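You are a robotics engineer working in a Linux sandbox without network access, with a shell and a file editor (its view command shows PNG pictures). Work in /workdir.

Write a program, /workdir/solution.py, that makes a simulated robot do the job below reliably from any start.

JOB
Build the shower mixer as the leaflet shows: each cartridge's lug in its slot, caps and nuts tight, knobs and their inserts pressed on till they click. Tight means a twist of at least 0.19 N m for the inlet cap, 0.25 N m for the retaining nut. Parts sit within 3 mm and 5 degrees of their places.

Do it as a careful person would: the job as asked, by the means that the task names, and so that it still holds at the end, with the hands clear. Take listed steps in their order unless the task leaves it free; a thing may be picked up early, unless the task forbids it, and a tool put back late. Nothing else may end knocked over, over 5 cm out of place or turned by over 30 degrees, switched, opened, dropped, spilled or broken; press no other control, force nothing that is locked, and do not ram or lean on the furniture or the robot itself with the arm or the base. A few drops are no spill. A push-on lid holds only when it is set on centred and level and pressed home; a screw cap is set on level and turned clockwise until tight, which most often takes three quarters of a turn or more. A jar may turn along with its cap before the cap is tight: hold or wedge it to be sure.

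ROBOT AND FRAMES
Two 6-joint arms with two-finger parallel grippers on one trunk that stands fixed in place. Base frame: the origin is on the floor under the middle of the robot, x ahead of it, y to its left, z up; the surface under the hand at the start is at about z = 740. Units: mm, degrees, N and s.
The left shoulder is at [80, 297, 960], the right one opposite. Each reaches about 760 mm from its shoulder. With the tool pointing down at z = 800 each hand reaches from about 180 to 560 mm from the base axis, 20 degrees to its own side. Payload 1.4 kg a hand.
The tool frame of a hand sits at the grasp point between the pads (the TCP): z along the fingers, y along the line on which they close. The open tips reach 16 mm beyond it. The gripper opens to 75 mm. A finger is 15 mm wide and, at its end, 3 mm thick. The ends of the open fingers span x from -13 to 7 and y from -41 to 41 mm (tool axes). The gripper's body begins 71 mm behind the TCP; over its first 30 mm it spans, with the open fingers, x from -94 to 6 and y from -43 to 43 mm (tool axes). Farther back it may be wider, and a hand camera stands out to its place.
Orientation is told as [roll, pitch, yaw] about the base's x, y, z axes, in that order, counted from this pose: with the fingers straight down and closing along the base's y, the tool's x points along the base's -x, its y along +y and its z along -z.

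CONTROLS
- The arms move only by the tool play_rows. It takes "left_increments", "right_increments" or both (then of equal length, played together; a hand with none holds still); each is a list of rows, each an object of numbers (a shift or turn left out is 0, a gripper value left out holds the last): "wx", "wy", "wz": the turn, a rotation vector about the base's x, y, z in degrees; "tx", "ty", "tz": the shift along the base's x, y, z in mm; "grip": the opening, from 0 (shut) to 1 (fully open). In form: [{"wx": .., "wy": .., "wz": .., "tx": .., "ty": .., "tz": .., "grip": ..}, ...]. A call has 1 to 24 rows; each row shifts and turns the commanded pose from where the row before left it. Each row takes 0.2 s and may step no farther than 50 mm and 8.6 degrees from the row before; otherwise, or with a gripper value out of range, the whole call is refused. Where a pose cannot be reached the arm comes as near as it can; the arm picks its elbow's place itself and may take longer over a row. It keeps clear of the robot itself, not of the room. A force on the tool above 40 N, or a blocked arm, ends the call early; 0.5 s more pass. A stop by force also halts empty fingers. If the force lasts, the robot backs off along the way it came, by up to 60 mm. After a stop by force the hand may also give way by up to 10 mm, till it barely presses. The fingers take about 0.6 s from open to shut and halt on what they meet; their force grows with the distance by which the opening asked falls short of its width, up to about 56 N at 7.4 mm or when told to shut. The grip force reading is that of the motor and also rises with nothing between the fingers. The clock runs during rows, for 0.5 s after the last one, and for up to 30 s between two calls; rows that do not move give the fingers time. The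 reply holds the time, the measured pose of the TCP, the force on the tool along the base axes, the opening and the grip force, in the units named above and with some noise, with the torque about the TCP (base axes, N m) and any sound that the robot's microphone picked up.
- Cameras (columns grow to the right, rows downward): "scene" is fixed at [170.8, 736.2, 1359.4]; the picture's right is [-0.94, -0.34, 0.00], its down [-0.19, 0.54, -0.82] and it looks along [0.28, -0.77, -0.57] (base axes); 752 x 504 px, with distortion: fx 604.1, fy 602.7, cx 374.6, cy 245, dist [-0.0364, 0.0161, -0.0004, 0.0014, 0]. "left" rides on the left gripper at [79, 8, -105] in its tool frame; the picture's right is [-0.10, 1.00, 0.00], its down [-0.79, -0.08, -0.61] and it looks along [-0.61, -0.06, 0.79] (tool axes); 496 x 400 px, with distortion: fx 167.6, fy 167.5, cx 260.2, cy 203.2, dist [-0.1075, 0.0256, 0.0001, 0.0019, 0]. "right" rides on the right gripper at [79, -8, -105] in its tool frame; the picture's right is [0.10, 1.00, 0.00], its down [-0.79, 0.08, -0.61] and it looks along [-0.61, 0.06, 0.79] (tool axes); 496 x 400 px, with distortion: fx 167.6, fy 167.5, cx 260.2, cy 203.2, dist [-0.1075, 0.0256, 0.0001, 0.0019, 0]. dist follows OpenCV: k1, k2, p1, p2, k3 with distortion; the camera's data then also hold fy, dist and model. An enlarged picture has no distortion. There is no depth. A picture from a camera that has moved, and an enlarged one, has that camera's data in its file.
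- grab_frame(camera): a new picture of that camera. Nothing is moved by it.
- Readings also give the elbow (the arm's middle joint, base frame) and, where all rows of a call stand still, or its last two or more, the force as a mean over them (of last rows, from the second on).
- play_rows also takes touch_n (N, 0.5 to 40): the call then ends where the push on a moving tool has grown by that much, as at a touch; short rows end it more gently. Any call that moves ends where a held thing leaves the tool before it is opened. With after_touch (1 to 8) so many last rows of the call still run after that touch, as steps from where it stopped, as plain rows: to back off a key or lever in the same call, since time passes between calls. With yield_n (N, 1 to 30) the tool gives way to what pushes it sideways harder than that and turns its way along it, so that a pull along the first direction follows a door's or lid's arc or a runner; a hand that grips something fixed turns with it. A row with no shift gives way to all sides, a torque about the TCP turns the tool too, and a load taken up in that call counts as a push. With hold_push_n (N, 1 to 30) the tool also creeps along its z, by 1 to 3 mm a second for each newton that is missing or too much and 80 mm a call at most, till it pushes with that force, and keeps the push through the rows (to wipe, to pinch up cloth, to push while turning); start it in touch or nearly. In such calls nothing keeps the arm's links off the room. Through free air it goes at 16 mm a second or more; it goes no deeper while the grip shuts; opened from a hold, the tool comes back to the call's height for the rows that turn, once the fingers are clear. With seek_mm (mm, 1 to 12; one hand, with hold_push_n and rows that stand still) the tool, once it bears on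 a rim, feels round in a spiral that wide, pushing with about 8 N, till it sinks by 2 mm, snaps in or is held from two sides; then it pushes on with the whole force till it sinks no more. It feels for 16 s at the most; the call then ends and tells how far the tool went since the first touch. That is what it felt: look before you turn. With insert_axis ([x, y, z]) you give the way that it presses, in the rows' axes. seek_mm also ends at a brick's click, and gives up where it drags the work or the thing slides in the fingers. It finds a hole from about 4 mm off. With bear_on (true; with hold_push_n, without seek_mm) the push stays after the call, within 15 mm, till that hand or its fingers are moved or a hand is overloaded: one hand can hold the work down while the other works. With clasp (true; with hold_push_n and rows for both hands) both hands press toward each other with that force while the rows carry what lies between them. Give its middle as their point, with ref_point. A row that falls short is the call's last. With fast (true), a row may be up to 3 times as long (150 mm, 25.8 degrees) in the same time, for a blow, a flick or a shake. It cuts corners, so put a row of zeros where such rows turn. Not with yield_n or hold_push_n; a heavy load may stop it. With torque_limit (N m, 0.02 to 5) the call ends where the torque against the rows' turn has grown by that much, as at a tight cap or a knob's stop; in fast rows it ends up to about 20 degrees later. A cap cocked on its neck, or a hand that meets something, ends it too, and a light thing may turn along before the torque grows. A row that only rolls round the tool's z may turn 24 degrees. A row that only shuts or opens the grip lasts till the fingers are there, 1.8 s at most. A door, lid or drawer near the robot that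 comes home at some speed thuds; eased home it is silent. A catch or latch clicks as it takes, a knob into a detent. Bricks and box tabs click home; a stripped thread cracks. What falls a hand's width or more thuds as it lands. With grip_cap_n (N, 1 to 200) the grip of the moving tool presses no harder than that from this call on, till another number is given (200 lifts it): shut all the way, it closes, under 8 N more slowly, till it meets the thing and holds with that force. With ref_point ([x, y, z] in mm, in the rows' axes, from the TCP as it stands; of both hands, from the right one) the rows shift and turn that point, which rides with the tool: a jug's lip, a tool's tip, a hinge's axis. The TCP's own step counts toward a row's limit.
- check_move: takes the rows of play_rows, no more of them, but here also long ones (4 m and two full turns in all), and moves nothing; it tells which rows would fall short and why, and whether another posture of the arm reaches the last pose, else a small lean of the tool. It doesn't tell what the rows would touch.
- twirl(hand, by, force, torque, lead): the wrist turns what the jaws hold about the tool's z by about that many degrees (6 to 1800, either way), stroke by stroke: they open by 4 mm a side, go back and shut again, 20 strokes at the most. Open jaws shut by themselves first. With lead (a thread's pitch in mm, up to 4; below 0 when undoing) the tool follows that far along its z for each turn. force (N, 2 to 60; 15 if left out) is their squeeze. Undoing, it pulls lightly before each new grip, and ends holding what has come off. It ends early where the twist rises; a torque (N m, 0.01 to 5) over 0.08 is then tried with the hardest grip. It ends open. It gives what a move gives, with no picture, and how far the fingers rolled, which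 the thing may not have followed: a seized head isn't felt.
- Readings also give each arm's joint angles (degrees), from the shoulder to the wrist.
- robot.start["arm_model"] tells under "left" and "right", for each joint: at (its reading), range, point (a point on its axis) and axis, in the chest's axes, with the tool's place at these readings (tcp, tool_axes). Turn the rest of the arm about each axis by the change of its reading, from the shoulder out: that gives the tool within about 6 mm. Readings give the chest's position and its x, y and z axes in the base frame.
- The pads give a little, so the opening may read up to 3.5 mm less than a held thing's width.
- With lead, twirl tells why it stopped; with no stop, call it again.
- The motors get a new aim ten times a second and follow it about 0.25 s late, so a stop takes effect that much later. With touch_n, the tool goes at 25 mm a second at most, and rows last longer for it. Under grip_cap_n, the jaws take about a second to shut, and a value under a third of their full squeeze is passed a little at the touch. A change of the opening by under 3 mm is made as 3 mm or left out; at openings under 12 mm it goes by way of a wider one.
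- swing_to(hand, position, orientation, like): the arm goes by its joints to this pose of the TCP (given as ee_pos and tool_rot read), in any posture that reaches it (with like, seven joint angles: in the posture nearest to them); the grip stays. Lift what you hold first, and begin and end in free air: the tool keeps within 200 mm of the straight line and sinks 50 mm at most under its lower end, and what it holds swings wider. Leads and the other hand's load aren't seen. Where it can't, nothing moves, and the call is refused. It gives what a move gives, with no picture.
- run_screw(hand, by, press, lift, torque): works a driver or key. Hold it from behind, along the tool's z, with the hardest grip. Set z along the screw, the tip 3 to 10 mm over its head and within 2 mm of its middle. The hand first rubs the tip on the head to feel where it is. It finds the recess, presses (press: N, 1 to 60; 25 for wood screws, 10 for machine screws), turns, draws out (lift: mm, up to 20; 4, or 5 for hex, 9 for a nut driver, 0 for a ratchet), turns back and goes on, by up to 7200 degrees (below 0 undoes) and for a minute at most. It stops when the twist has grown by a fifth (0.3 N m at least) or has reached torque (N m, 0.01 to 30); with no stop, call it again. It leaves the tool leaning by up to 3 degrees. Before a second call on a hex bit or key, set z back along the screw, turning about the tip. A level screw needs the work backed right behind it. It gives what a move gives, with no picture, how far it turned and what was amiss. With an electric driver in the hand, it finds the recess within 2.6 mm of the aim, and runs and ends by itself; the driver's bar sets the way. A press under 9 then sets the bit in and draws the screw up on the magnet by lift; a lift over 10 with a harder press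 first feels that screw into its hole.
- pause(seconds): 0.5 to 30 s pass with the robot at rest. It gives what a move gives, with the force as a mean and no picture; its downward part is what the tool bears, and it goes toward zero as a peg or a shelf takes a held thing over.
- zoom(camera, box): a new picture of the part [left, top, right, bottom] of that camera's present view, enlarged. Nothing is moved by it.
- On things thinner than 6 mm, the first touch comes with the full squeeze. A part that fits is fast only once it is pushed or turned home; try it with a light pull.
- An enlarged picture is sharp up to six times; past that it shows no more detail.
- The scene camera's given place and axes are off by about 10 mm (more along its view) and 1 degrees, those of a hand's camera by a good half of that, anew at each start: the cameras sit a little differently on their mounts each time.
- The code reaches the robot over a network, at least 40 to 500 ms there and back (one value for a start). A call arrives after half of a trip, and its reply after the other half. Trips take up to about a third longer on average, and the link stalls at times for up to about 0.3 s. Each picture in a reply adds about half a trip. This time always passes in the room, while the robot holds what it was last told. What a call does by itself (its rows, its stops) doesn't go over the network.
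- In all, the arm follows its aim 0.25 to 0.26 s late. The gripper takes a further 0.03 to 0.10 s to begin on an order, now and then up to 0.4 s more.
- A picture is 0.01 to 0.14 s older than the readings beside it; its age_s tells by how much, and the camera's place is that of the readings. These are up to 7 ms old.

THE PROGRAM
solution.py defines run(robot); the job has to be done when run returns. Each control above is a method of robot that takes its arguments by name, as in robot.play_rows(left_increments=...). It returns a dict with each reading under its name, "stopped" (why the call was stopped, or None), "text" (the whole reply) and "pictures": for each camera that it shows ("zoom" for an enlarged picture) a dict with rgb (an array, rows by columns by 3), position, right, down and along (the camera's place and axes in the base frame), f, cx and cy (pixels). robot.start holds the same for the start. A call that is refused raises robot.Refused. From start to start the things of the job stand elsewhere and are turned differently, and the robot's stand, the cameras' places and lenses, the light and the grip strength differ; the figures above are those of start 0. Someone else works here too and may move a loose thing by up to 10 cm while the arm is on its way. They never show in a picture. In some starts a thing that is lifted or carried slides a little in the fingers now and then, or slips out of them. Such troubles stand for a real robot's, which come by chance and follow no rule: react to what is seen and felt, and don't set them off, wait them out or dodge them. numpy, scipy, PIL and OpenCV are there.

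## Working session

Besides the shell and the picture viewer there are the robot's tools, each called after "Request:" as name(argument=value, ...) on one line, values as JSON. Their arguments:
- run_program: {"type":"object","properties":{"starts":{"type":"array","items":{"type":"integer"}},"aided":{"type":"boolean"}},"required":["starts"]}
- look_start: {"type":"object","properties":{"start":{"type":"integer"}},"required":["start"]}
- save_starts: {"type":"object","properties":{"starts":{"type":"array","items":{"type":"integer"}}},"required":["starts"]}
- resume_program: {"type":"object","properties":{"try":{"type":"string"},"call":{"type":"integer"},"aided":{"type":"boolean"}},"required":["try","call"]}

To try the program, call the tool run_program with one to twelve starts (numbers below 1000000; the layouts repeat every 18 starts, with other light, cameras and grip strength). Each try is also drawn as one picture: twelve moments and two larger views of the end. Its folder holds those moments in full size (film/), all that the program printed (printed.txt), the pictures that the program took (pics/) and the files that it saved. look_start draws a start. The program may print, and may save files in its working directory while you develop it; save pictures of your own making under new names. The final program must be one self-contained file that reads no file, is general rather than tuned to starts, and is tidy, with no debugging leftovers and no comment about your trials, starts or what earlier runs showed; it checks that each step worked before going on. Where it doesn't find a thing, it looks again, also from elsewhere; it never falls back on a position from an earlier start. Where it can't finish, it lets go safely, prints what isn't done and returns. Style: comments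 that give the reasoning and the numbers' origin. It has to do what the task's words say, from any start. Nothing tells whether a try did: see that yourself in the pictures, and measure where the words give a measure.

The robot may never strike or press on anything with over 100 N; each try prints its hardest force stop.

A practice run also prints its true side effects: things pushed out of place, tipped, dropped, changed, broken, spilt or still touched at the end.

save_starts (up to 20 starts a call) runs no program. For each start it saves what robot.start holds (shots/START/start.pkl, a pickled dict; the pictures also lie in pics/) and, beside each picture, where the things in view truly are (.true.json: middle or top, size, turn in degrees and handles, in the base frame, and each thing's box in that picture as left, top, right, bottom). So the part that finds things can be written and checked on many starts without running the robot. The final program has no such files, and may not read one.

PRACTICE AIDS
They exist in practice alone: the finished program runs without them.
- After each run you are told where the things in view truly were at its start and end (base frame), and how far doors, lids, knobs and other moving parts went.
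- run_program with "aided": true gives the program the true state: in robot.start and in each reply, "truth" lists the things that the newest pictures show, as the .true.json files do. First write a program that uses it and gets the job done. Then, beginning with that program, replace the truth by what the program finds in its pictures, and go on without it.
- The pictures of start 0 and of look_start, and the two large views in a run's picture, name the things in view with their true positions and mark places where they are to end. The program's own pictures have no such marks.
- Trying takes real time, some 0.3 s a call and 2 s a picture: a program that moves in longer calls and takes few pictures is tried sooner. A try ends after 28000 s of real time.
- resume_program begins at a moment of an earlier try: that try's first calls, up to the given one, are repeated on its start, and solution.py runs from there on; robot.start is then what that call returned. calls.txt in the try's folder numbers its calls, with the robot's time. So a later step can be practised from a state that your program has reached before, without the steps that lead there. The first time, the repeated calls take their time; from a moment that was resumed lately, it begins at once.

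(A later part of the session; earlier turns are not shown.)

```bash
        return best

    def plan_move(self, part, goal, but=()):
        """The easiest way for one hand to take a part to a pose. A part stays upright, so the
        hand leans the same at both ends."""
        obstacles = self.obstacles([part, *but])
        best = Move(np.inf, part, None, 0, 0, 0)
        for lean, hand in itertools.product(LEANS, self.hands):
            strain = ((lean - 30) / 10) ** 2
            if strain < best.strain:
                there, last = self.best_yaw(hand, lean, part.kind, goal, obstacles)
                if strain + there < best.strain:
                    here, first = self.best_yaw(hand, lean, part.kind, part.pose, obstacles)
                    if strain + there + here < best.strain:
                        best = Move(strain + there + here, part, hand, lean, first, last)
        return best

    def plan_shift(self, part, goal=None):
        """A move to a free spot in front of the body, from where the goal is within easy reach."""
        obstacles, kind = self.obstacles([part]), part.kind
        spots = np.mgrid[-240:-70:15, -270:271:15, 0:1].reshape(3, -1).T.astype(float)
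        ends = [y * EY for y in (-90, -45, 0, 45, 90)] if kind is PLATE else [np.zeros(3)]
        free = np.min([obstacles.distance(spots + end + 5 * EZ) for end in ends], axis=0)
        free -= 40 if kind is PLATE else kind.radius
        between = np.mean([hand.stand((400, 0, 740)) for hand in self.hands], axis=0)
        merit = np.minimum(free, 35) - np.linalg.norm(spots - between, axis=1) / 10
        merit[(free < 12) | (np.linalg.norm(spots - part.pose.p, axis=1) < 50)] = -np.inf
        best = (np.inf, None, None)
        for _ in range(5):
            spot = spots[merit.argmax()]
            if merit.max() == -np.inf or best[0] < 6:
                break
            merit[np.linalg.norm(spots - spot, axis=1) < 45] = -np.inf
            move = self.plan_move(part, Pose(spot))
            strain = move.strain
            if goal and strain < np.inf:
                strain += self.plan_move(Part(kind, Pose(spot)), goal, [part]).strain
            if strain < best[0]:
                best = (strain, move, spot)
        return best

    def plan_turning(self, part):
        """The hand, its lean and the yaws that give the longest easy stroke round a part."""
        balls, obstacles, best = hand_balls(part.kind.opening), self.obstacles(), (-np.inf,)
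        for lean, hand in itertools.product(LEANS, self.hands):
            yaws = [hand.heading(part.pose.p)] * 2
            for end, step in enumerate((5, -5)):
                for yaw in yaws[end] + step * np.arange(11):
                    tool = grasp_pose(part.pose.p, part.kind.hold, yaw, lean)
                    if self.strain(hand, tool, balls, obstacles) > 6:
                        break
                    yaws[end] = yaw
            merit = yaws[0] - yaws[1] - 1.5 * abs(lean - 30) + (hand is self.busy)
            if yaws[0] > yaws[1] and merit > best[0]:
                best = (merit, hand, lean, *yaws)
        if len(best) == 1:
            raise Trouble(f"no hand has room to turn the {part.kind.name}")
        return best[1:]


Move = namedtuple("Move", "strain part hand lean first last")      # first, last: the tool's yaws


E
sed -i 's/^import itertools$/import itertools\nfrom collections import namedtuple/' src/01_geometry.py
sed -i 's/_first_doubt/first_doubt/' src/04_hand.py
python3 - <<'E'
s=open('/workdir/src/04_hand.py').read()
s=s.replace('''        covariance = spread_of(7, 0.7)
''','''        self.mount, covariance = self.given_mount, spread_of(7, 0.7)
''').replace('''spread_of(0.3, 0.1)
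        return fit.support''','''spread_of(0.3, 0.1)
        self.open(FULL_WIDTH)
        log('camera', fit.support, self.given_mount.twist_to(self.mount))  #D
        return fit.support''')
open('/workdir/src/04_hand.py','w').write(s)
E
cat > src/07_skills.py <<'E'
# ---------------------------------------------------------------------------------------------
# Handling the parts.
# ---------------------------------------------------------------------------------------------

class Moved(Trouble):
    """A loose part is not where it was."""


class Step:
    """A part's place on the mixer, as heights of its foot on the axis at y.

    At `rim` it first meets its place, at `caught` it has surely gone in, at `seat` it is home.
    `host` is the kind of part that it goes on, where that can stand a little off the axis.
    """

    def __init__(self, kind, y, rim, caught, seat, host=None, twist=None):
        self.kind, self.y, self.rim, self.caught, self.seat = kind, y, rim, caught, seat
        self.host, self.twist = host, twist

    def at(self, z):
        return np.array([0.0, self.y, z])


STEM_TOP = 106.3
# The leaflet's steps in its order. The heights follow from the parts' measures.
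STEPS = [Step(VALVE, y, INLET_TOP, 53, 26) for y in (INLET_Y, -INLET_Y)]
STEPS += [Step(FILTER, y, INLET_TOP, 53, 41) for y in (INLET_Y, -INLET_Y)]
STEPS += [Step(CAP, y, INLET_TOP, 55.2, 49.3, twist=0.19) for y in (INLET_Y, -INLET_Y)]
STEPS += [Step(THERMOSTAT, SEAT_Y, SEAT_TOP, 62.7, 26.3), Step(DIVERTER, -SEAT_Y, SEAT_TOP, 62.7, 38)]
STEPS += [Step(NUT, y, SEAT_TOP, 63.3, 57.4, twist=0.25) for y in (SEAT_Y, -SEAT_Y)]
STEPS += [Step(RING, SEAT_Y, STEM_TOP, 103, 70.3, THERMOSTAT)]
STEPS += [Step(SLEEVE, y, 70.1, 67, 48.5) for y in (SEAT_Y, -SEAT_Y)]
STEPS += [Step(PLATE, 0, 90.2, 87.5, 74.3, SLEEVE),
          Step(HEAT_KNOB, SEAT_Y, STEM_TOP, 105, 91, THERMOSTAT),
          Step(FLOW_KNOB, -SEAT_Y, STEM_TOP, 105, 91, DIVERTER),
          Step(RED_INSERT, SEAT_Y, 122.6, 121, 116, HEAT_KNOB),
          Step(BLUE_INSERT, -SEAT_Y, 117, 115.4, 110.4, FLOW_KNOB)]

# Where a part is aimed on each try: (toward the robot, to the left) of its place. Lowered on a
# rim, the soft arm slides outward, so a part aimed a little short is swept across its place.
AIMS = [(1.2, 0), (2.7, 0), (-0.3, 0), (1.5, 1.4), (1.5, -1.4), (4.2, 0), (-1.8, 0)]
HOVER = 7           # the gap that the rocking of a settling arm needs
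PUSHES = (16, 22, 28, 33, 37)   # push fits take up to 25 N, the joints' friction up to 12 more
PITCH = 1.6         # of both threads: they sink 4.7 mm in three turns


class Fitter(Bench):

    # Taking hold and letting go.

    def zero_in(self, hand, part, doubt):
        """A close look at a loose part, which also tells the hand its height over the table."""
        picture, cover = hand.look(part.box(2.5 * doubt) if part.kind is not PLATE else
                                   part.pose(corners_of((-40, -75, 0), (40, 75, 9)))), self.mixer()
        fit = hand.sight(picture, part.kind.shape, part.pose, part.pose.p,
                         spread_of((doubt, doubt, 0.1), (0.1, 0.1, doubt / 2)), 3, cover)
        sure = fit.support * colour_match(picture, Part(part.kind, fit.pose), cover)
        log(' see', part.kind.name, sure, fit.twist)  #D
        snap(picture, [(part.kind.shape, fit.pose)], 'see %.2f' % sure)  #D
        if sure < SURE - 0.05:
            return False
        part.pose = on_foot(hand.learn(fit))
        return True

    def pick(self, move):
        """Takes a loose part from the table, looking again at each stage of the way."""
        hand, part, kind = move.hand, move.part, move.part.kind
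        turn = move.first - (yaw_of(part.pose) if kind is PLATE else 0)

        def grasp(gap=0.0):
            yaw = turn + (yaw_of(part.pose) if kind is PLATE else 0)
            return grasp_pose(part.pose.p + gap * EZ, kind.hold, yaw, move.lean)

        hand.open(kind.opening)
        behind = -50 * rot(move.first * EZ)[:, 0]
        view = hand.within_reach(self.off_the_robot(hand, grasp(115 - kind.hold).shifted(behind)))
        self.travel(hand, view)
        if not self.review(hand, part.pose.p):
            raise Moved()
        self.travel(hand, hand.within_reach(grasp(kind.height - kind.hold + 25)))
        found = self.zero_in(hand, part, 5)
        if found:
            hand.go(grasp(10), settle=True)
            found = self.zero_in(hand, part, 2)
        if found:
            hand.slide(grasp())
            log(' down', grasp().twist_to(hand.tool), hand.force)  #D
            standing = upright(part.pose.p, yaw_of(grasp()))
            found = hand.shut(kind)
            log(' shut', hand.width, hand.reply[hand.side + '_gripper_force'])  #D
        self.loose.remove(part)
        if not found:
            hand.open(kind.opening)
            self.travel(hand, view)
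            self.review(hand, part.pose.p)
            raise Moved()
        hand.load, hand.held, hand.in_step = part, hand.tool.inverse() @ standing, False
        hand.held.p[1] = 0      # the fingers centre it
        self.rise(hand, 35)
        self.check_hold(hand)

    def check_hold(self, hand, picture=None):
        """Measures anew how the part sits in the fingers, since it may have slid."""
        kind, tool = hand.load.kind, hand.tool
        if not -5 < hand.width - kind.width < 3:
            raise Trouble(f"the {kind.name} has slipped out of the fingers")
        part = Part(kind, hand.load_pose)
        picture = picture or hand.look(part.box(8))
        tool = hand.tool
        turn = np.kron(np.eye(2), tool.R)
        fits = [Fit([picture], kind.shape, tool @ hand.held, turn @ spread @ turn.T,
                    part.pose(kind.hold * EZ), self.mixer()).search(tries).refine()
                for spread, tries in ((spread_of((1.2, 0.4, 1.2), (1, 2, 1)), 1),
                                      (spread_of((4, 0.6, 4), (2, 8, 2)), 5))]
        fit = fits[int(fits[1].support > fits[0].support + 0.03)]
        log(' hold', fits[0].support, fits[1].support, turn.T @ fit.twist, hand.width)  #D
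        if fit is fits[1]: snap(picture, [(kind.shape, fit.pose)], 'SLID')  #D
        if fit.support < SURE - 0.1:
            raise Trouble(f"the {kind.name} is not seen in the fingers")
        hand.held = tool.inverse() @ fit.pose

    def let_go(self, hand, kind, top):
        """Opens, and rises till the fingertips are over the height `top`."""
        hand.open(kind.opening)
        hand.load, hand.in_step = None, False
        self.rise(hand, max(0, top + 28 - hand.tool.p[2]))

    def put_down(self, hand, spot, yaw):
        part = hand.load
        self.travel(hand, hand.carrying(spot + 14 * EZ, yaw), settle=True)
        self.check_hold(hand)
        hand.slide(hand.carrying(spot - 2 * EZ, yaw), step=2.5, rest=1)
        part.pose = on_foot(hand.load_pose)
        self.let_go(hand, part.kind, part.kind.height)
        self.loose.append(part)

    def shift(self, move, spot):
        log('SHIFT', move.part.kind.name, move.hand.side, move.lean, move.first, move.last, move.strain, spot)  #D
        self.pick(move)
        self.put_down(move.hand, spot, move.last)

    def fetch(self, step):
        """Gets a part for this step into a hand that can put it on. Gives the move.

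        Where no one hand reaches both ends, or only awkwardly, the part is set down between the
        arms first. Where another part stands in the way of the hand, that is moved.
        """
        goal = Pose(step.at(step.rim))
        for _ in range(8):
            parts = [part for part in self.loose if part.kind is step.kind]
            if not parts:
                self.look_for(step.kind)
                continue
            # Of two alike, the one further to that side is taken.
            part = max(parts, key=lambda part: part.pose.p[1] * np.sign(step.y))
            move = self.plan_move(part, goal)
            strain, first_move, spot = self.plan_shift(part, goal) if move.strain > 8 else (np.inf,) * 3
            try:
                if strain + 4 < move.strain:
                    self.shift(first_move, spot)
                elif move.strain < np.inf:
                    log('PICK', part.kind.name, part.pose.p, move.hand.side, move.lean, move.first, move.last, move.strain)  #D
                    self.pick(move)
                    return move
                else:
                    self.clear_way(part)
            except Moved:
                log('MOVED')  #D
                continue
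        raise Trouble(f"the {step.kind.name} could not be picked up")

    def clear_way(self, part):
        for other in sorted(self.loose, key=lambda other: np.linalg.norm(other.pose.p - part.pose.p)):
            if other is not part and self.plan_move(part, part.pose, [other]).strain < np.inf:
                strain, move, spot = self.plan_shift(other)
                if strain < np.inf:
                    return self.shift(move, spot)
        raise Trouble(f"no hand can get at the {part.kind.name}")

    def take_hold(self, hand, part, yaw, lean):
        """Grips a part that is on the mixer."""
        kind = part.kind
        hand.open(kind.opening)
        hand.held = grasp_pose(np.zeros(3), kind.hold, 0, lean).inverse()
        self.travel(hand, hand.carrying(part.pose.p + 10 * EZ, yaw), settle=True)
        self.fix(hand, self.surroundings(part.pose.p, kind), shape_of([part], edges=False))
        hand.slide(hand.carrying(part.pose.p, yaw))
        if not hand.shut(kind):
            raise Trouble(f"the {kind.name} is not between the fingers")

    # Setting a part on its place.

    @staticmethod
    def surroundings(foot, kind):
        """What a picture has to hold: the part, and enough of the mixer to place the camera."""
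        half, middle = (115, 0) if kind is PLATE else (48, foot[1] - 12 * np.sign(foot[1]))
        return corners_of((-30, middle - half, max(foot[2] - 55, 15)),
                          (25, middle + half, foot[2] + min(kind.height, 40)))

    def look_at_place(self, hand):
        """One picture tells both where the mixer is and how the part sits in the fingers."""
        part = Part(hand.load.kind, hand.load_pose)
        picture = self.fix(hand, self.surroundings(part.pose.p, part.kind), shape_of([part], edges=False))
        self.check_hold(hand, picture)
        snap(picture, [(self.mixer(), Pose()), (part.kind.shape, hand.load_pose)], 'place')  #D
        return picture

    def hover(self, hand, foot, yaw):
        for _ in range(3):
            hand.go(hand.carrying(foot, yaw), settle=True)
            self.look_at_place(hand)
            log(' hover', upright(foot, yaw).twist_to(hand.load_pose))  #D
            if np.linalg.norm((hand.load_pose.p - foot)[:2]) < 1.3:
                break

    def centre_of(self, hand, step, picture):
        """The point on the table under the place's true middle. Stems lean and sleeves float."""
        hosts = [part for part in self.fitted if part.kind is step.host]
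        cover = shape_of([Part(step.kind, hand.load_pose)] + [p for p in self.fitted if p not in hosts])
        for host in hosts:
            fit = Fit([picture], host.kind.shape, host.pose, spread_of((0.6, 0.6, 0.3), (0.8, 0.8, 0.1)),
                      host.pose.p, cover).search().refine()
            log(' host', fit.support, fit.twist, fit.pose(host.kind.height * EZ))  #D
            if fit.support > SURE:
                host.pose = fit.pose
        tops = [host.pose(host.kind.height * EZ) for host in hosts] or [step.at(0)]
        return np.mean(tops, axis=0) * (1, 1, 0)

    def set_on(self, hand, step, yaw):
        """Lowers the part till it has gone into its place. Gives the point under its axis."""
        over_stem = step.kind in (NUT, SLEEVE, PLATE)
        entry = STEM_TOP if over_stem else step.rim
        self.travel(hand, hand.carrying(step.at(entry + 22), yaw), settle=True)
        centre = self.centre_of(hand, step, self.look_at_place(hand))
        inward = hand.inward(centre)
        if step.kind is NUT:        # its hole clears the stem by under 4 mm
            self.hover(hand, centre + (entry + HOVER) * EZ, yaw)
            hand.slide(hand.carrying(centre + (step.rim + HOVER) * EZ, yaw))
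        for toward, aside in AIMS:
            aim = centre + toward * inward + aside * np.cross(inward, EZ)
            self.hover(hand, aim + (step.rim + HOVER) * EZ, yaw)
            hand.slide(hand.carrying(aim + (step.rim - 6) * EZ, yaw), step=2, rest=1)
            log(' SET', step.kind.name, toward, aside, hand.load_pose.p - centre, 'caught', step.caught, hand.force, truth(step))  #D
            if hand.load_pose.p[2] < step.caught:
                return centre
            self.rise(hand, HOVER + 2)
        raise Trouble(f"the {step.kind.name} would not go into its place")

    def lower(self, hand, step, centre):
        """Takes a loosely fitting part as far down as the fingers can go with it."""
        if step.kind in (RING, SLEEVE):
            hand.slide(hand.carrying(centre + (step.seat + 1) * EZ, yaw_of(hand.tool)), rest=1)
            log(' lowered', hand.load_pose.p, hand.force)  #D

    def press(self, hand, step, centre, depth, forces=PUSHES):
        """Pushes ever harder till the part clicks or is down to a depth. Tells whether it clicked."""
        yaw = yaw_of(hand.tool)
        for force in forces:
            z = hand.load_pose.p[2]
            heights = np.linspace(z, min(z, depth), max(4, int((z - depth) / 3)))
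            hand.push([hand.carrying(centre + height * EZ, yaw) for height in heights], force, centre)
            heard = [line for line in hand.reply["text"].lower().splitlines() if "heard" in line]
            log(' push', force, hand.load_pose.p - centre, hand.force, heard, hand.width, truth(step))  #D
            if any("snap" in line or "click" in line for line in heard):
                return True
            if step.host is None and hand.load_pose.p[2] < depth + 1.5:
                break
        return False

    # Turning.

    def swing(self, hand, foot, yaw, step=5.0, **options):
        """Turns the hand about the upright through a foot. Gives why it stopped."""
        start = yaw_of(hand.tool)
        yaws = np.linspace(start, yaw, int(abs(yaw - start) / step) + 2)
        return hand.follow([hand.carrying(foot, yaw) for yaw in yaws], **options)

    def regrip(self, hand, kind, foot, yaw):
        hand.open(kind.opening)
        self.swing(hand, foot, yaw, step=7.5)
        if not hand.shut(kind):
            raise Trouble(f"the {kind.name} is not between the fingers")

    def tighten(self, step, part):
        """Screws a cap or nut down stroke by stroke. Tells whether it is tight.

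        A stop a little over the twist asked for tells that the thread has bottomed. It counts
        only when a new grip, with twice that twist, hardly turns it further.
        """
        hand, lean, first, last = self.plan_turning(part)
        log('TURN', hand.side, lean, first, last)  #D
        part.pose = Pose(step.at(part.pose.p[2]))
        self.take_hold(hand, part, first, lean)
        z, turned, bottomed, tight = part.pose.p[2], 0.0, False, False
        while not tight and turned < 1800:
            before = yaw_of(hand.tool)
            stopped = self.swing(hand, step.at(z - 1), last, step=3 if bottomed else 4.5, rest=2,
                                 torque_limit=step.twist * (2.1 if bottomed else 1.25))
            stroke = before - yaw_of(hand.tool)
            log('  stroke', stroke, turned + stroke, hand.load_pose.p, hand.torque, stopped and stopped[:30])  #D
            tight = bottomed and bool(stopped) and stroke < 30
            turned, bottomed = turned + max(stroke, 20), bool(stopped)
            z = max(step.seat, z - PITCH * stroke / 360)
            if not tight:
                self.regrip(hand, step.kind, step.at(z), first - 20 * bottomed)
        self.let_go(hand, step.kind, z + step.kind.height if step.kind is CAP else STEM_TOP)
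        return tight

    def find_lug(self, hand, step):
        """The direction in which a cartridge's orange lug points, or None if it is hidden."""
        part = Part(step.kind, Pose(step.at(hand.load_pose.p[2])))
        picture = self.fix(hand, self.surroundings(part.pose.p + 15 * EZ, step.kind),
                           shape_of([part], edges=False))
        pose = Fit([picture], step.kind.shape, part.pose, spread_of((0.5, 0.5, 2), (1, 1, 0.1)),
                   step.at(SEAT_TOP), self.mixer()).search().refine().pose
        top = LUG_TOP[step.kind]
        marks = np.array([(x, y, top + z) for x, z in ((14.4, 0), (15.7, -1.5), (15.7, -4.5))
                          for y in (-2, -1, 0, 1, 2)])
        angles = np.arange(-180, 180)
        points = np.vstack([upright((0, 0, 0), angle)(marks) for angle in angles])
        seen = ~step.kind.shape.hides(points, pose.inverse()(picture.camera.p))
        tints = picture.tints_at(pose(points))
        orange = np.clip((tints[:, 0] - 0.27) / 0.15, 0, 1) * (tints[:, 1] > 0.15)
        scores = (orange * (seen & picture.shows(pose(points)))).reshape(len(angles), -1).sum(1)
        snap(picture, [(step.kind.shape, pose)], 'lug')  #D
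        stash(picture, hand, 'lug', step=STEPS.index(step), truth=truth(step))  #D
        log(' lug', angles[scores.argmax()], scores.max(), pose.p, truth(step))  #D
        if scores.max() < 2:
            return None
        weights = np.maximum(scores - scores.max() / 2, 0)
        return np.degrees(np.angle(weights @ np.exp(1j * np.radians(angles))))

    def seat_cartridge(self, step, part):
        """Turns a cartridge in its bore till the lug is over the slot, then pushes it home."""
        hand, lean, first, last = self.plan_turning(part)
        log('TURN', hand.side, lean, first, last)  #D
        part.pose = Pose(step.at(part.pose.p[2]))
        self.take_hold(hand, part, (first + last) / 2, lean)
        misses = iter((0, 3, -3, 6, -6))
        aim = SLOT + next(misses)
        for _ in range(16):
            lug, foot, yaw = self.find_lug(hand, step), step.at(hand.load_pose.p[2]), yaw_of(hand.tool)
            turn = 90 if lug is None else wrap(aim - lug)
            if abs(turn) < 2:
                self.press(hand, step, step.at(0), step.seat, PUSHES[1:4])
                miss = next(misses, None)
                if hand.load_pose.p[2] < step.seat + 3 or miss is None:
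                    break
                aim = SLOT + miss
                continue
            if not last <= yaw + turn <= first:
                # Gripped anew so that the stroke ends where the arm pushes best: in the middle.
                yaw = np.clip((first + last) / 2 - turn, last, first)
                self.regrip(hand, step.kind, foot, yaw)
            self.swing(hand, foot, np.clip(yaw + turn, last, first), step=4, rest=1)
        self.let_go(hand, step.kind, STEM_TOP + 10)


SLOT = 180          # the slots face the robot; 8 mm wide for a 5 mm lug, they allow 5 degrees
LUG_TOP = {THERMOSTAT: 37.0, DIVERTER: 25.5}
LUG_HEIGHT = 7.5


E
cat > src/08_job.py <<'E'
# ---------------------------------------------------------------------------------------------
# The job.
# ---------------------------------------------------------------------------------------------

class Job(Fitter):

    def depth_in_inlet(self, picture, step):
        """How high a valve or filter stands, from where the colour of its top shows in the bore."""
        kind, eye, best = step.kind, picture.camera.p, (0.0, None)
        disc = np.mgrid[-8:8:0.4, -8:8:0.4, 0:1].reshape(3, -1).T
        disc = disc[np.linalg.norm(disc, axis=1) < (5.3 if kind is VALVE else 7.3)]
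        for z in np.arange(step.seat - 3, step.rim + 1, 0.25):
            points = disc + step.at(z + kind.height)
            rays = eye - points
            at_rim = points + rays * np.maximum(INLET_TOP - points[:, 2:], 0) / rays[:, 2:]
            points = points[np.linalg.norm((at_rim - step.at(0))[:, :2], axis=1) < 8.5]
            if len(points):
                tints = picture.tints_at(points)
                tints[:, 2] = kind.colour[2].mean()       # it is dark in there
                best = max(best, (np.mean(2 * kind.likeness(tints) - 1) * len(points) / len(disc), z))
        log(' depth', best)  #D
        return Part(kind, Pose(step.at(best[1]))) if best[0] > 0.1 else None

    def inspect(self, step):
        """Looks how the part sits on its place. Gives it, or None if it is not there."""
        kind = step.kind
        hand = self.busy or self.hands[int(step.y < 0)]
        # Only a steep view sees down the inlet.
        height = 175 if kind in (VALVE, FILTER) else max(step.seat + kind.height, STEM_TOP) + 30
        hand.open(max(kind.opening, 45))
        self.travel(hand, hand.within_reach(
            grasp_pose(step.at(0), height, hand.heading(step.at(0)), 22)))
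        swept = shape_of([Part(kind, Pose(step.at(z))) for z in (step.seat, step.rim)], edges=False)
        picture = self.fix(hand, self.surroundings(step.at(step.seat + 15), kind)
                           + (kind in (THERMOSTAT, DIVERTER, VALVE, FILTER)) * 25 * EZ,
                           None if kind in (VALVE, FILTER) else swept)
        stash(picture, hand, 'inspect', step=STEPS.index(step), truth=truth(step), fitted=[(p.pose.p, p.pose.R) for p in self.fitted])  #D
        if kind in (VALVE, FILTER):
            part = self.depth_in_inlet(picture, step)
            snap(picture, [(kind.shape, part.pose)] if part else [], 'inspect')  #D
            return part
        mixer, best = self.mixer(), (0.0, None)
        for z in np.linspace(step.seat, step.rim, int((step.rim - step.seat) / 4) + 2):
            fit = Fit([picture], kind.shape, Pose(step.at(z)), spread_of((0.8, 0.8, 2), (2, 2, 0.5)),
                      step.at(z + kind.height / 2), mixer).search().refine()
            part = Part(kind, fit.pose)
            colour = 1 if kind in (THERMOSTAT, DIVERTER, SLEEVE) else colour_match(picture, part, mixer)
            if fit.support * colour > best[0]:
                best = (fit.support * colour, part)
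        log(' inspect', best[0], best[1] and best[1].pose.p - step.at(step.seat), best[1] and tilt_of(best[1].pose), truth(step))  #D
        snap(picture, [(kind.shape, best[1].pose)] if best[1] else [], 'inspect %.2f' % best[0])  #D
        return best[1] if best[0] > SURE else None

    def nudge(self, step, part):
        """Taps down, with the shut fingers, a loosely fitting part that has stuck on its way."""
        kind = step.kind
        points = corners_of((0, -70, 9), (0, 70, 9)) if kind is PLATE else kind.patch
        if kind in (VALVE, FILTER):
            points = np.array([kind.height * EZ])
        elif kind is SLEEVE:
            points = kind.patch * (2.1, 2.1, 1)
        points = part.pose(points)
        point = points[points[:, 2].argmax()]
        hand = min(self.hands, key=lambda hand: np.linalg.norm(point - hand.stand(FOOT[hand.side])))
        lean = next((lean for lean in sorted(LEANS) if hand.reaches(
            hand.angles_for(grasp_pose(point, 0, hand.heading(point), lean)), 25)), LEANS[-1])
        axes = tool_axes(hand.heading(point), lean)
        touch = Pose(point - axes @ (7, 0, 16), axes)
        hand.play_rows([{"grip": 0.0}], grip_cap_n=10)
        self.travel(hand, touch.shifted(10 * EZ), settle=True)
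        hand.slide(touch.shifted(-2 * EZ), step=2)
        hand.push([hand.tool] * 3, 8, point)
        self.rise(hand, 30)

    def bring(self, step):
        """Fetches a part and sets it on. Tells whether it clicked."""
        move = self.fetch(step)
        hand, kind, clicked = move.hand, step.kind, False
        centre = self.set_on(hand, step, move.last)
        if kind in LUG_TOP:
            self.press(hand, step, centre, step.seat + LUG_HEIGHT + 4, PUSHES[:4])
        elif kind in CLICKING:
            clicked = self.press(hand, step, centre, step.seat)
        elif step.twist:
            # The thread is started before the fingers let go.
            self.swing(hand, centre + (step.rim - 8) * EZ, move.last - 25, rest=1, torque_limit=0.3)
            log(' started', hand.load_pose.p - centre, truth(step))  #D
        else:
            self.lower(hand, step, centre)
        top = hand.load_pose.p[2] + kind.height
        self.let_go(hand, kind, max(top, STEM_TOP) if abs(step.y) < 50 else top)
        return clicked

    def finish(self, step, part):
        """Works on a part that is on its place but not yet home. Tells whether it is made fast."""
        if step.twist:
            return self.tighten(step, part)
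        if step.kind in CLICKING:
            hand, lean, first, last = self.plan_turning(part)
            self.take_hold(hand, part, (first + last) / 2, lean)
            self.press(hand, step, part.pose.p * (1, 1, 0), step.seat, PUSHES[2:])
            self.let_go(hand, step.kind, step.rim + step.kind.height)
            return True
        if step.kind in LUG_TOP:
            self.seat_cartridge(step, part)
        else:
            self.nudge(step, part)
        return False

    def recover(self):
        """Gets the working hand empty and clear after a trouble."""
        hand = self.busy
        if hand.load and hand.width > hand.load.kind.width - 5:
            self.rise(hand, 45)
            spot = self.free_spot(hand)
            self.put_down(hand, spot, hand.heading(spot))
        else:
            hand.load = None
            hand.open(hand.width + 16)
            self.rise(hand, 50)

    def free_spot(self, hand):
        spots = np.mgrid[-230:-80:15, -200:201:15, 0:1].reshape(3, -1).T.astype(float)
        free = np.minimum(self.obstacles().distance(spots + 5 * EZ), 70)
        return spots[np.argmax(free - np.linalg.norm(spots - hand.stand((400, hand.outward * 80, 740)), axis=1) / 8)]

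    def do(self, step):
        part, fast, reason = None, False, "it did not go home"
        for attempt in range(8):
            try:
                fast = self.finish(step, part) if part else self.bring(step)
            except Trouble as trouble:
                log('TROUBLE', trouble, truth(step))  #D
                reason = str(trouble)
                self.recover()
            part = self.inspect(step)
            if part and (fast or not (step.twist or step.kind in CLICKING)):
                slack = 8 if step.kind is VALVE else 1.7
                if part.pose.p[2] < step.seat + slack and tilt_of(part.pose) < 4:
                    self.fitted.append(part)
                    return
        raise Trouble(reason)

    def build(self):
        pictures = []
        for hand in self.get_ready():
            pictures += self.scan(hand)
        self.take_stock(pictures)
        self.carry_on()

    def carry_on(self):
        for step in STEPS[len(self.fitted):]:
            checkpoint(self)  #D
            self.do(step)
        self.park(self.busy)


CLICKING = (HEAT_KNOB, FLOW_KNOB, RED_INSERT, BLUE_INSERT)


def run(robot):
    robot = spy(robot)  #D
    if RESUME: return resume(robot)  #D
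    job = Job(robot)
    job.build()
E
cat > dev/dbg.py <<'E'


# ---- development hooks (never part of the final program)
import pickle, time, sys, types
LOG = open('log.txt', 'w'); T0 = time.process_time(); RESUME = None
class G: robot = None; shots = 0; stash = 0
def log(*a):
    print(*[np.round(np.asarray(x, float), 2).tolist() if isinstance(x, (np.ndarray, float, np.floating)) else x for x in a], file=LOG, flush=True)
class Spy:
    def __init__(s, robot): s.robot, s.start, s.n, s.last, s.t, s.Refused = robot, robot.start, 0, [], 0, robot.Refused
    def __getattr__(s, name):
        def call(**k):
            s.n += 1; r = getattr(s.robot, name)(**k); s.t = r.get('time_s', s.t)
            if r.get('truth'): s.last = r['truth']
            odd = [l for l in r.get('text', '').split('\n') if 'heard' in l or 'short' in l or 'slid' in l or 'left the' in l]
            if odd: log('   TEXT', s.n, ' '.join(odd)[:250])
            return r
        return call
def spy(robot): G.robot = Spy(robot); return G.robot
def truth(step):
    c = [t for t in G.robot.last if t['name'] in step.kind.name]
    return 'T ' + ' '.join('%s/%s/%s' % ([int(t['centre'][0]), int(t['centre'][1]), t['foot_top_z'][0] - 740], t['yaw'], t['tilt']) for t in c if t['foot_top_z'][0] > 745 or t['tilt'] > 3)
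def snap(pic, shapes, name):
    im = cv2.convertScaleAbs(np.ascontiguousarray(pic.rgb[:, :, ::-1]), alpha=1.3)
    for sh, pose in shapes:
        pts = pose(sh.edges(pose.inverse()(pic.camera.p), 1.5)[0])
        for u in pic.pixels(pts[pic.shows(pts)]): cv2.circle(im, (int(u[0] * 16), int(u[1] * 16)), 8, (255, 255, 0), -1, cv2.LINE_AA, 4)
    G.shots += 1; im = cv2.rotate(im, cv2.ROTATE_180); cv2.putText(im, '%d %s' % (G.shots, name), (4, 22), 0, .8, (0, 255, 0), 2, cv2.LINE_AA)
    cv2.imwrite('s%03d.jpg' % G.shots, im); log('    [s%d]' % G.shots)
def stash(p, h, tag, **extra):
    with open('stash.pkl', 'ab') as f:
        pickle.dump(dict(rgb=cv2.imencode('.png', p.rgb.astype(np.uint8))[1], f=p.f, cx=p.centre[0], cy=p.centre[1], cam=(p.camera.p, p.camera.R), tool=((p.camera @ h.mount.inverse()).p, (p.camera @ h.mount.inverse()).R), side=h.side, tag=tag, w=h.width, wood=p.wood, all=G.robot.last, **extra), f)
def _pack(v):
    if isinstance(v, Pose): return ('@pose', v.p, v.R)
    if isinstance(v, Part): return ('@part', v.kind.name, v.pose.p, v.pose.R)
    if isinstance(v, list): return [_pack(x) for x in v]
    return v
def _unpack(v):
    if isinstance(v, tuple) and isinstance(v[0], str):
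        return Pose(*v[1:]) if v[0] == '@pose' else Part(next(s.kind for s in STEPS if s.kind.name == v[1]), Pose(*v[2:]))
    return [_unpack(x) for x in v] if isinstance(v, list) else v
def checkpoint(job):
    k = len(job.fitted)
    pickle.dump(dict(n=G.robot.n, hands=[{a: _pack(v) for a, v in h.__dict__.items() if a != 'robot' and a != 'reply'} for h in job.hands], loose=_pack(job.loose), fitted=_pack(job.fitted), busy=job.busy and job.busy.side), open('ck%d.pkl' % k, 'wb'))
    log('=== STEP', k, STEPS[k].kind.name, 'call', G.robot.n, 'time', G.robot.t, 'cpu', time.process_time() - T0)
def restore(path, robot=None):
    d = pickle.load(open(path, 'rb')); job = Job.__new__(Job); job.hands = []
    for st in d['hands']:
        h = Hand.__new__(Hand); h.__dict__.update({k: _unpack(v) for k, v in st.items()}); h.robot = robot; job.hands.append(h)
    job.loose, job.fitted = _unpack(d['loose']), _unpack(d['fitted']); job.busy = next((h for h in job.hands if h.side == d['busy']), None)
    if robot: robot.n = d['n']
    return job
def resume(robot): restore(RESUME, robot).carry_on()
E
cat > dev/build.sh <<'E'
#!/bin/bash
# dev build: build.sh [checkpoint]; final build: build.sh final
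cd /workdir
if [ "$1" = final ]; then cat src/0*.py | grep -v '#D$' > solution.py
else cat src/0*.py dev/dbg.py > solution.py; [ -n "$1" ] && echo "RESUME = '/workdir/$1'" >> solution.py; fi
python3 -m py_compile solution.py && echo built
E
chmod +x dev/build.sh; dev/build.sh
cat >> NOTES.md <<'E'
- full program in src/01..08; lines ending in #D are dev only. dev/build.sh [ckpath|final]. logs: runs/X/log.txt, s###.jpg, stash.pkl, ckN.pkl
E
cat > tmp/plan.py <<'E'
import sys; sys.path.insert(0,'/workdir/dev')
from lib import *
import json
class Rb: pass
for s in map(int,sys.argv[1:]):
    r=Rb(); r.start=pickle.load(open(f'/workdir/shots/{s}/start.pkl','rb')); job=Job(r)
    d=pickle.load(open(f'/workdir/runs/033_start{s}/data.pkl','rb')); a,b=(Pose(*d['stand_'+k]).inverse().p for k in ('left','right')); body=(a+b)/2; body[2]=740
    for h in job.hands: h.stand=Pose(-body)
    kinds={st.kind.name:st.kind for st in STEPS}
    job.loose=[Part(kinds[n],upright(p/1.015,y)) for n,p,y in pickle.load(open(f'/workdir/tmp/parts{s}.pkl','rb'))]
    t0=time.time(); out=[]
    for st in STEPS:
        parts=[p for p in job.loose if p.kind is st.kind]; goal=Pose(st.at(st.rim))
        if parts:
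            part=max(parts,key=lambda p:p.pose.p[1]*np.sign(st.y)); m=job.plan_move(part,goal); txt=f'{st.kind.name[:9]} {m.hand and m.hand.side[0]}{m.lean} {m.strain:.1f}'
            if m.strain>8:
                sh=job.plan_shift(part,goal); txt+=f' SHIFT {sh[0]:.1f} {sh[1] and (sh[1].hand.side[0],sh[1].lean)} at {part.pose.p[:2].round()}'
            if m.strain>3: out.append(txt)
            job.loose.remove(part)
        if st.twist or st.kind in LUG_TOP:
            h,l,a,b=job.plan_turning(Part(st.kind,Pose(st.at(st.seat+4))))
            if a-b<80 or l!=30: out.append(f'turn {st.kind.name[:9]} {h.side[0]}{l} {a-b:.0f}')
        job.fitted.append(Part(st.kind,Pose(st.at(st.seat))))
    print(s,body.round(),round(time.time()-t0),' | '.join(out))
E
export OMP_NUM_THREADS=1; (python3 tmp/plan.py 1 3 5 8 &  python3 tmp/plan.py 12 13 14 15 16; wait)
```

```text
built
1 [521.  -7. 740.] 7 face plat r30 3.7
3 [577.  40. 740.] 5 check val r44 7.2 | turn diverter  l40 100 | turn retaining l40 100 | face plat l30 4.0
5 [570. -54. 740.] 6 turn thermosta r35 100 | retaining l35 5.5 | turn retaining r35 100
8 [524.  40. 740.] 5 face plat l30 3.2
12 [ 577. -160.  740.] 5 temperatu l47 4.9 | red knob  r35 4.5
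13 [572.  40. 740.] 7 turn diverter  l40 100 | retaining None0 inf SHIFT inf None at [ 69. -42.] | turn retaining l40 100
14 [524. -61. 740.] 6 face plat r30 3.3
15 [523.  88. 740.] 5 face plat l30 3.5
16 [521. -10. 740.] 7 face plat l30 3.7
```

Request:
run_program(starts=[0,1], aided=true)

```text
start 0: the program crashed; ended at 1273 s after 1100 calls; force stops 0; side effects: none; picture: runs/034_start0/film.png
truly, at the start (base frame, mm): check valve middle [393.0, 251.0, 748.0], turned -77.0 degrees; inlet filter middle [314.0, 142.0, 747.0], turned 10.0 degrees; check valve middle [501.0, -183.0, 748.0], turned 107.0 degrees; inlet filter middle [382.0, -52.0, 747.0], turned -11.0 degrees; thermostatic cartridge middle [360.0, 203.0, 780.0], turned -5.0 degrees; trim sleeve middle [585.0, 321.0, 761.0], turned -146.0 degrees; diverter cartridge middle [639.0, 24.0, 774.0], turned 0.0 degrees; trim sleeve middle [640.0, -227.0, 761.0], turned -32.0 degrees; temperature stop ring middle [632.0, 219.0, 745.0], turned 90.0 degrees; face plate middle [450.0, 52.0, 744.0], turned 90.0 degrees; inlet cap middle [353.0, -111.0, 750.0], turned -145.0 degrees; inlet cap middle [370.0, -6.0, 750.0], turned -165.0 degrees; retaining nut middle [566.0, 241.0, 746.0], turned -91.0 degrees; temperature knob middle [469.0, 274.0, 756.0], turned 125.0 degrees; knob insert middle [370.0, 306.0, 748.0], turned 172.0 degrees; retaining nut middle [344.0, -197.0, 746.0], turned 71.0 degrees
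truly, at the end (base frame, mm): check valve middle [570.0, 134.0, 774.0], turned -80.0 degrees; inlet filter middle [314.0, 142.0, 747.0], turned 10.0 degrees; check valve middle [501.0, -183.0, 748.0], turned 107.0 degrees; inlet filter middle [382.0, -52.0, 747.0], turned -11.0 degrees; thermostatic cartridge middle [360.0, 203.0, 780.0], turned -5.0 degrees; trim sleeve middle [585.0, 321.0, 761.0], turned -146.0 degrees; diverter cartridge middle [639.0, 24.0, 774.0], turned 0.0 degrees; trim sleeve middle [640.0, -227.0, 761.0], turned -32.0 degrees; temperature stop ring middle [632.0, 219.0, 745.0], turned 90.0 degrees; face plate middle [450.0, 52.0, 744.0], turned 90.0 degrees; inlet cap middle [353.0, -111.0, 750.0], turned -145.0 degrees; inlet cap middle [370.0, -6.0, 750.0], turned -165.0 degrees; retaining nut middle [566.0, 241.0, 746.0], turned -91.0 degrees; temperature knob middle [469.0, 274.0, 756.0], turned 125.0 degrees; knob insert middle [370.0, 306.0, 748.0], turned 172.0 degrees; retaining nut middle [344.0, -197.0, 746.0], turned 71.0 degrees
Traceback (most recent call last):
  File "solution.py", line 1873, in run
    job.build()
    ~~~~~~~~~^^
  File "solution.py", line 1857, in build
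    self.carry_on()
    ~~~~~~~~~~~~~^^
  File "solution.py", line 1862, in carry_on
    self.do(step)
    ~~~~~~~^^^^^^
  File "solution.py", line 1850, in do
    raise Trouble(reason)
<run_path>.Trouble: the check valve could not be picked up

start 1: the program crashed; ended at 820 s after 727 calls; force stops 0; side effects: none; picture: runs/034_start1/film.png
truly, at the start (base frame, mm): check valve middle [587.0, -49.0, 748.0], turned -37.0 degrees; inlet filter middle [295.0, 68.0, 747.0], turned -144.0 degrees; check valve middle [505.0, 279.0, 748.0], turned -19.0 degrees; inlet filter middle [358.0, 154.0, 747.0], turned 105.0 degrees; thermostatic cartridge middle [617.0, 290.0, 780.0], turned 101.0 degrees; trim sleeve middle [322.0, 253.0, 761.0], turned -141.0 degrees; diverter cartridge middle [349.0, -132.0, 774.0], turned 76.0 degrees; trim sleeve middle [418.0, -178.0, 761.0], turned -86.0 degrees; temperature stop ring middle [316.0, 4.0, 745.0], turned -165.0 degrees; face plate middle [417.0, 5.0, 744.0], turned -90.0 degrees; inlet cap middle [368.0, -267.0, 750.0], turned -32.0 degrees; inlet cap middle [326.0, -67.0, 750.0], turned 88.0 degrees; retaining nut middle [592.0, 228.0, 746.0], turned 86.0 degrees; temperature knob middle [446.0, 242.0, 756.0], turned 83.0 degrees; knob insert middle [357.0, 114.0, 748.0], turned 2.0 degrees; retaining nut middle [440.0, -240.0, 746.0], turned 85.0 degrees
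truly, at the end (base frame, mm): check valve middle [587.0, -49.0, 748.0], turned -37.0 degrees; inlet filter middle [295.0, 68.0, 747.0], turned -144.0 degrees; check valve middle [520.0, 84.0, 774.0], turned -44.0 degrees; inlet filter middle [358.0, 154.0, 747.0], turned 105.0 degrees; thermostatic cartridge middle [617.0, 290.0, 780.0], turned 101.0 degrees; trim sleeve middle [322.0, 253.0, 761.0], turned -141.0 degrees; diverter cartridge middle [349.0, -132.0, 774.0], turned 76.0 degrees; trim sleeve middle [418.0, -178.0, 761.0], turned -86.0 degrees; temperature stop ring middle [316.0, 4.0, 745.0], turned -165.0 degrees; face plate middle [417.0, 5.0, 744.0], turned -90.0 degrees; inlet cap middle [368.0, -267.0, 750.0], turned -32.0 degrees; inlet cap middle [326.0, -67.0, 750.0], turned 88.0 degrees; retaining nut middle [592.0, 228.0, 746.0], turned 86.0 degrees; temperature knob middle [446.0, 242.0, 756.0], turned 83.0 degrees; knob insert middle [357.0, 114.0, 748.0], turned 2.0 degrees; retaining nut middle [440.0, -240.0, 746.0], turned 85.0 degrees
Traceback (most recent call last):
  File "solution.py", line 1873, in run
    job.build()
    ~~~~~~~~~^^
  File "solution.py", line 1857, in build
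    self.carry_on()
    ~~~~~~~~~~~~~^^
  File "solution.py", line 1862, in carry_on
    self.do(step)
    ~~~~~~~^^^^^^
  File "solution.py", line 1850, in do
    raise Trouble(reason)
<run_path>.Trouble: the check valve could not be picked up
```

```bash
cd /workdir; ls; wc -l src/*.py; ls runs/034_start0 | head -80; wc runs/034_start0/log.txt
```

```text
__pycache__
dev
old
pics
runs
shots
solution.py
src
start0
tmp
  135 src/01_geometry.py
  332 src/02_vision.py
  135 src/03_models.py
  303 src/04_hand.py
  164 src/05_survey.py
  276 src/06_bench.py
  363 src/07_skills.py
  165 src/08_job.py
 1873 total
calls.txt
ck0.pkl
film
film.png
log.txt
pics
printed.txt
s001.jpg
s002.jpg
s003.jpg
s004.jpg
s005.jpg
s006.jpg
s007.jpg
s008.jpg
s009.jpg
s010.jpg
s011.jpg
s012.jpg
s013.jpg
s014.jpg
s015.jpg
s016.jpg
s017.jpg
s018.jpg
s019.jpg
s020.jpg
s021.jpg
s022.jpg
s023.jpg
s024.jpg
s025.jpg
s026.jpg
s027.jpg
s028.jpg
s029.jpg
s030.jpg
s031.jpg
s032.jpg
s033.jpg
s034.jpg
s035.jpg
s036.jpg
s037.jpg
s038.jpg
s039.jpg
s040.jpg
s041.jpg
s042.jpg
s043.jpg
s044.jpg
s045.jpg
s046.jpg
s047.jpg
s048.jpg
s049.jpg
s050.jpg
s051.jpg
s052.jpg
s053.jpg
s054.jpg
s055.jpg
solution.py
stash.pkl
  423  3391 21430 runs/034_start0/log.txt
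```

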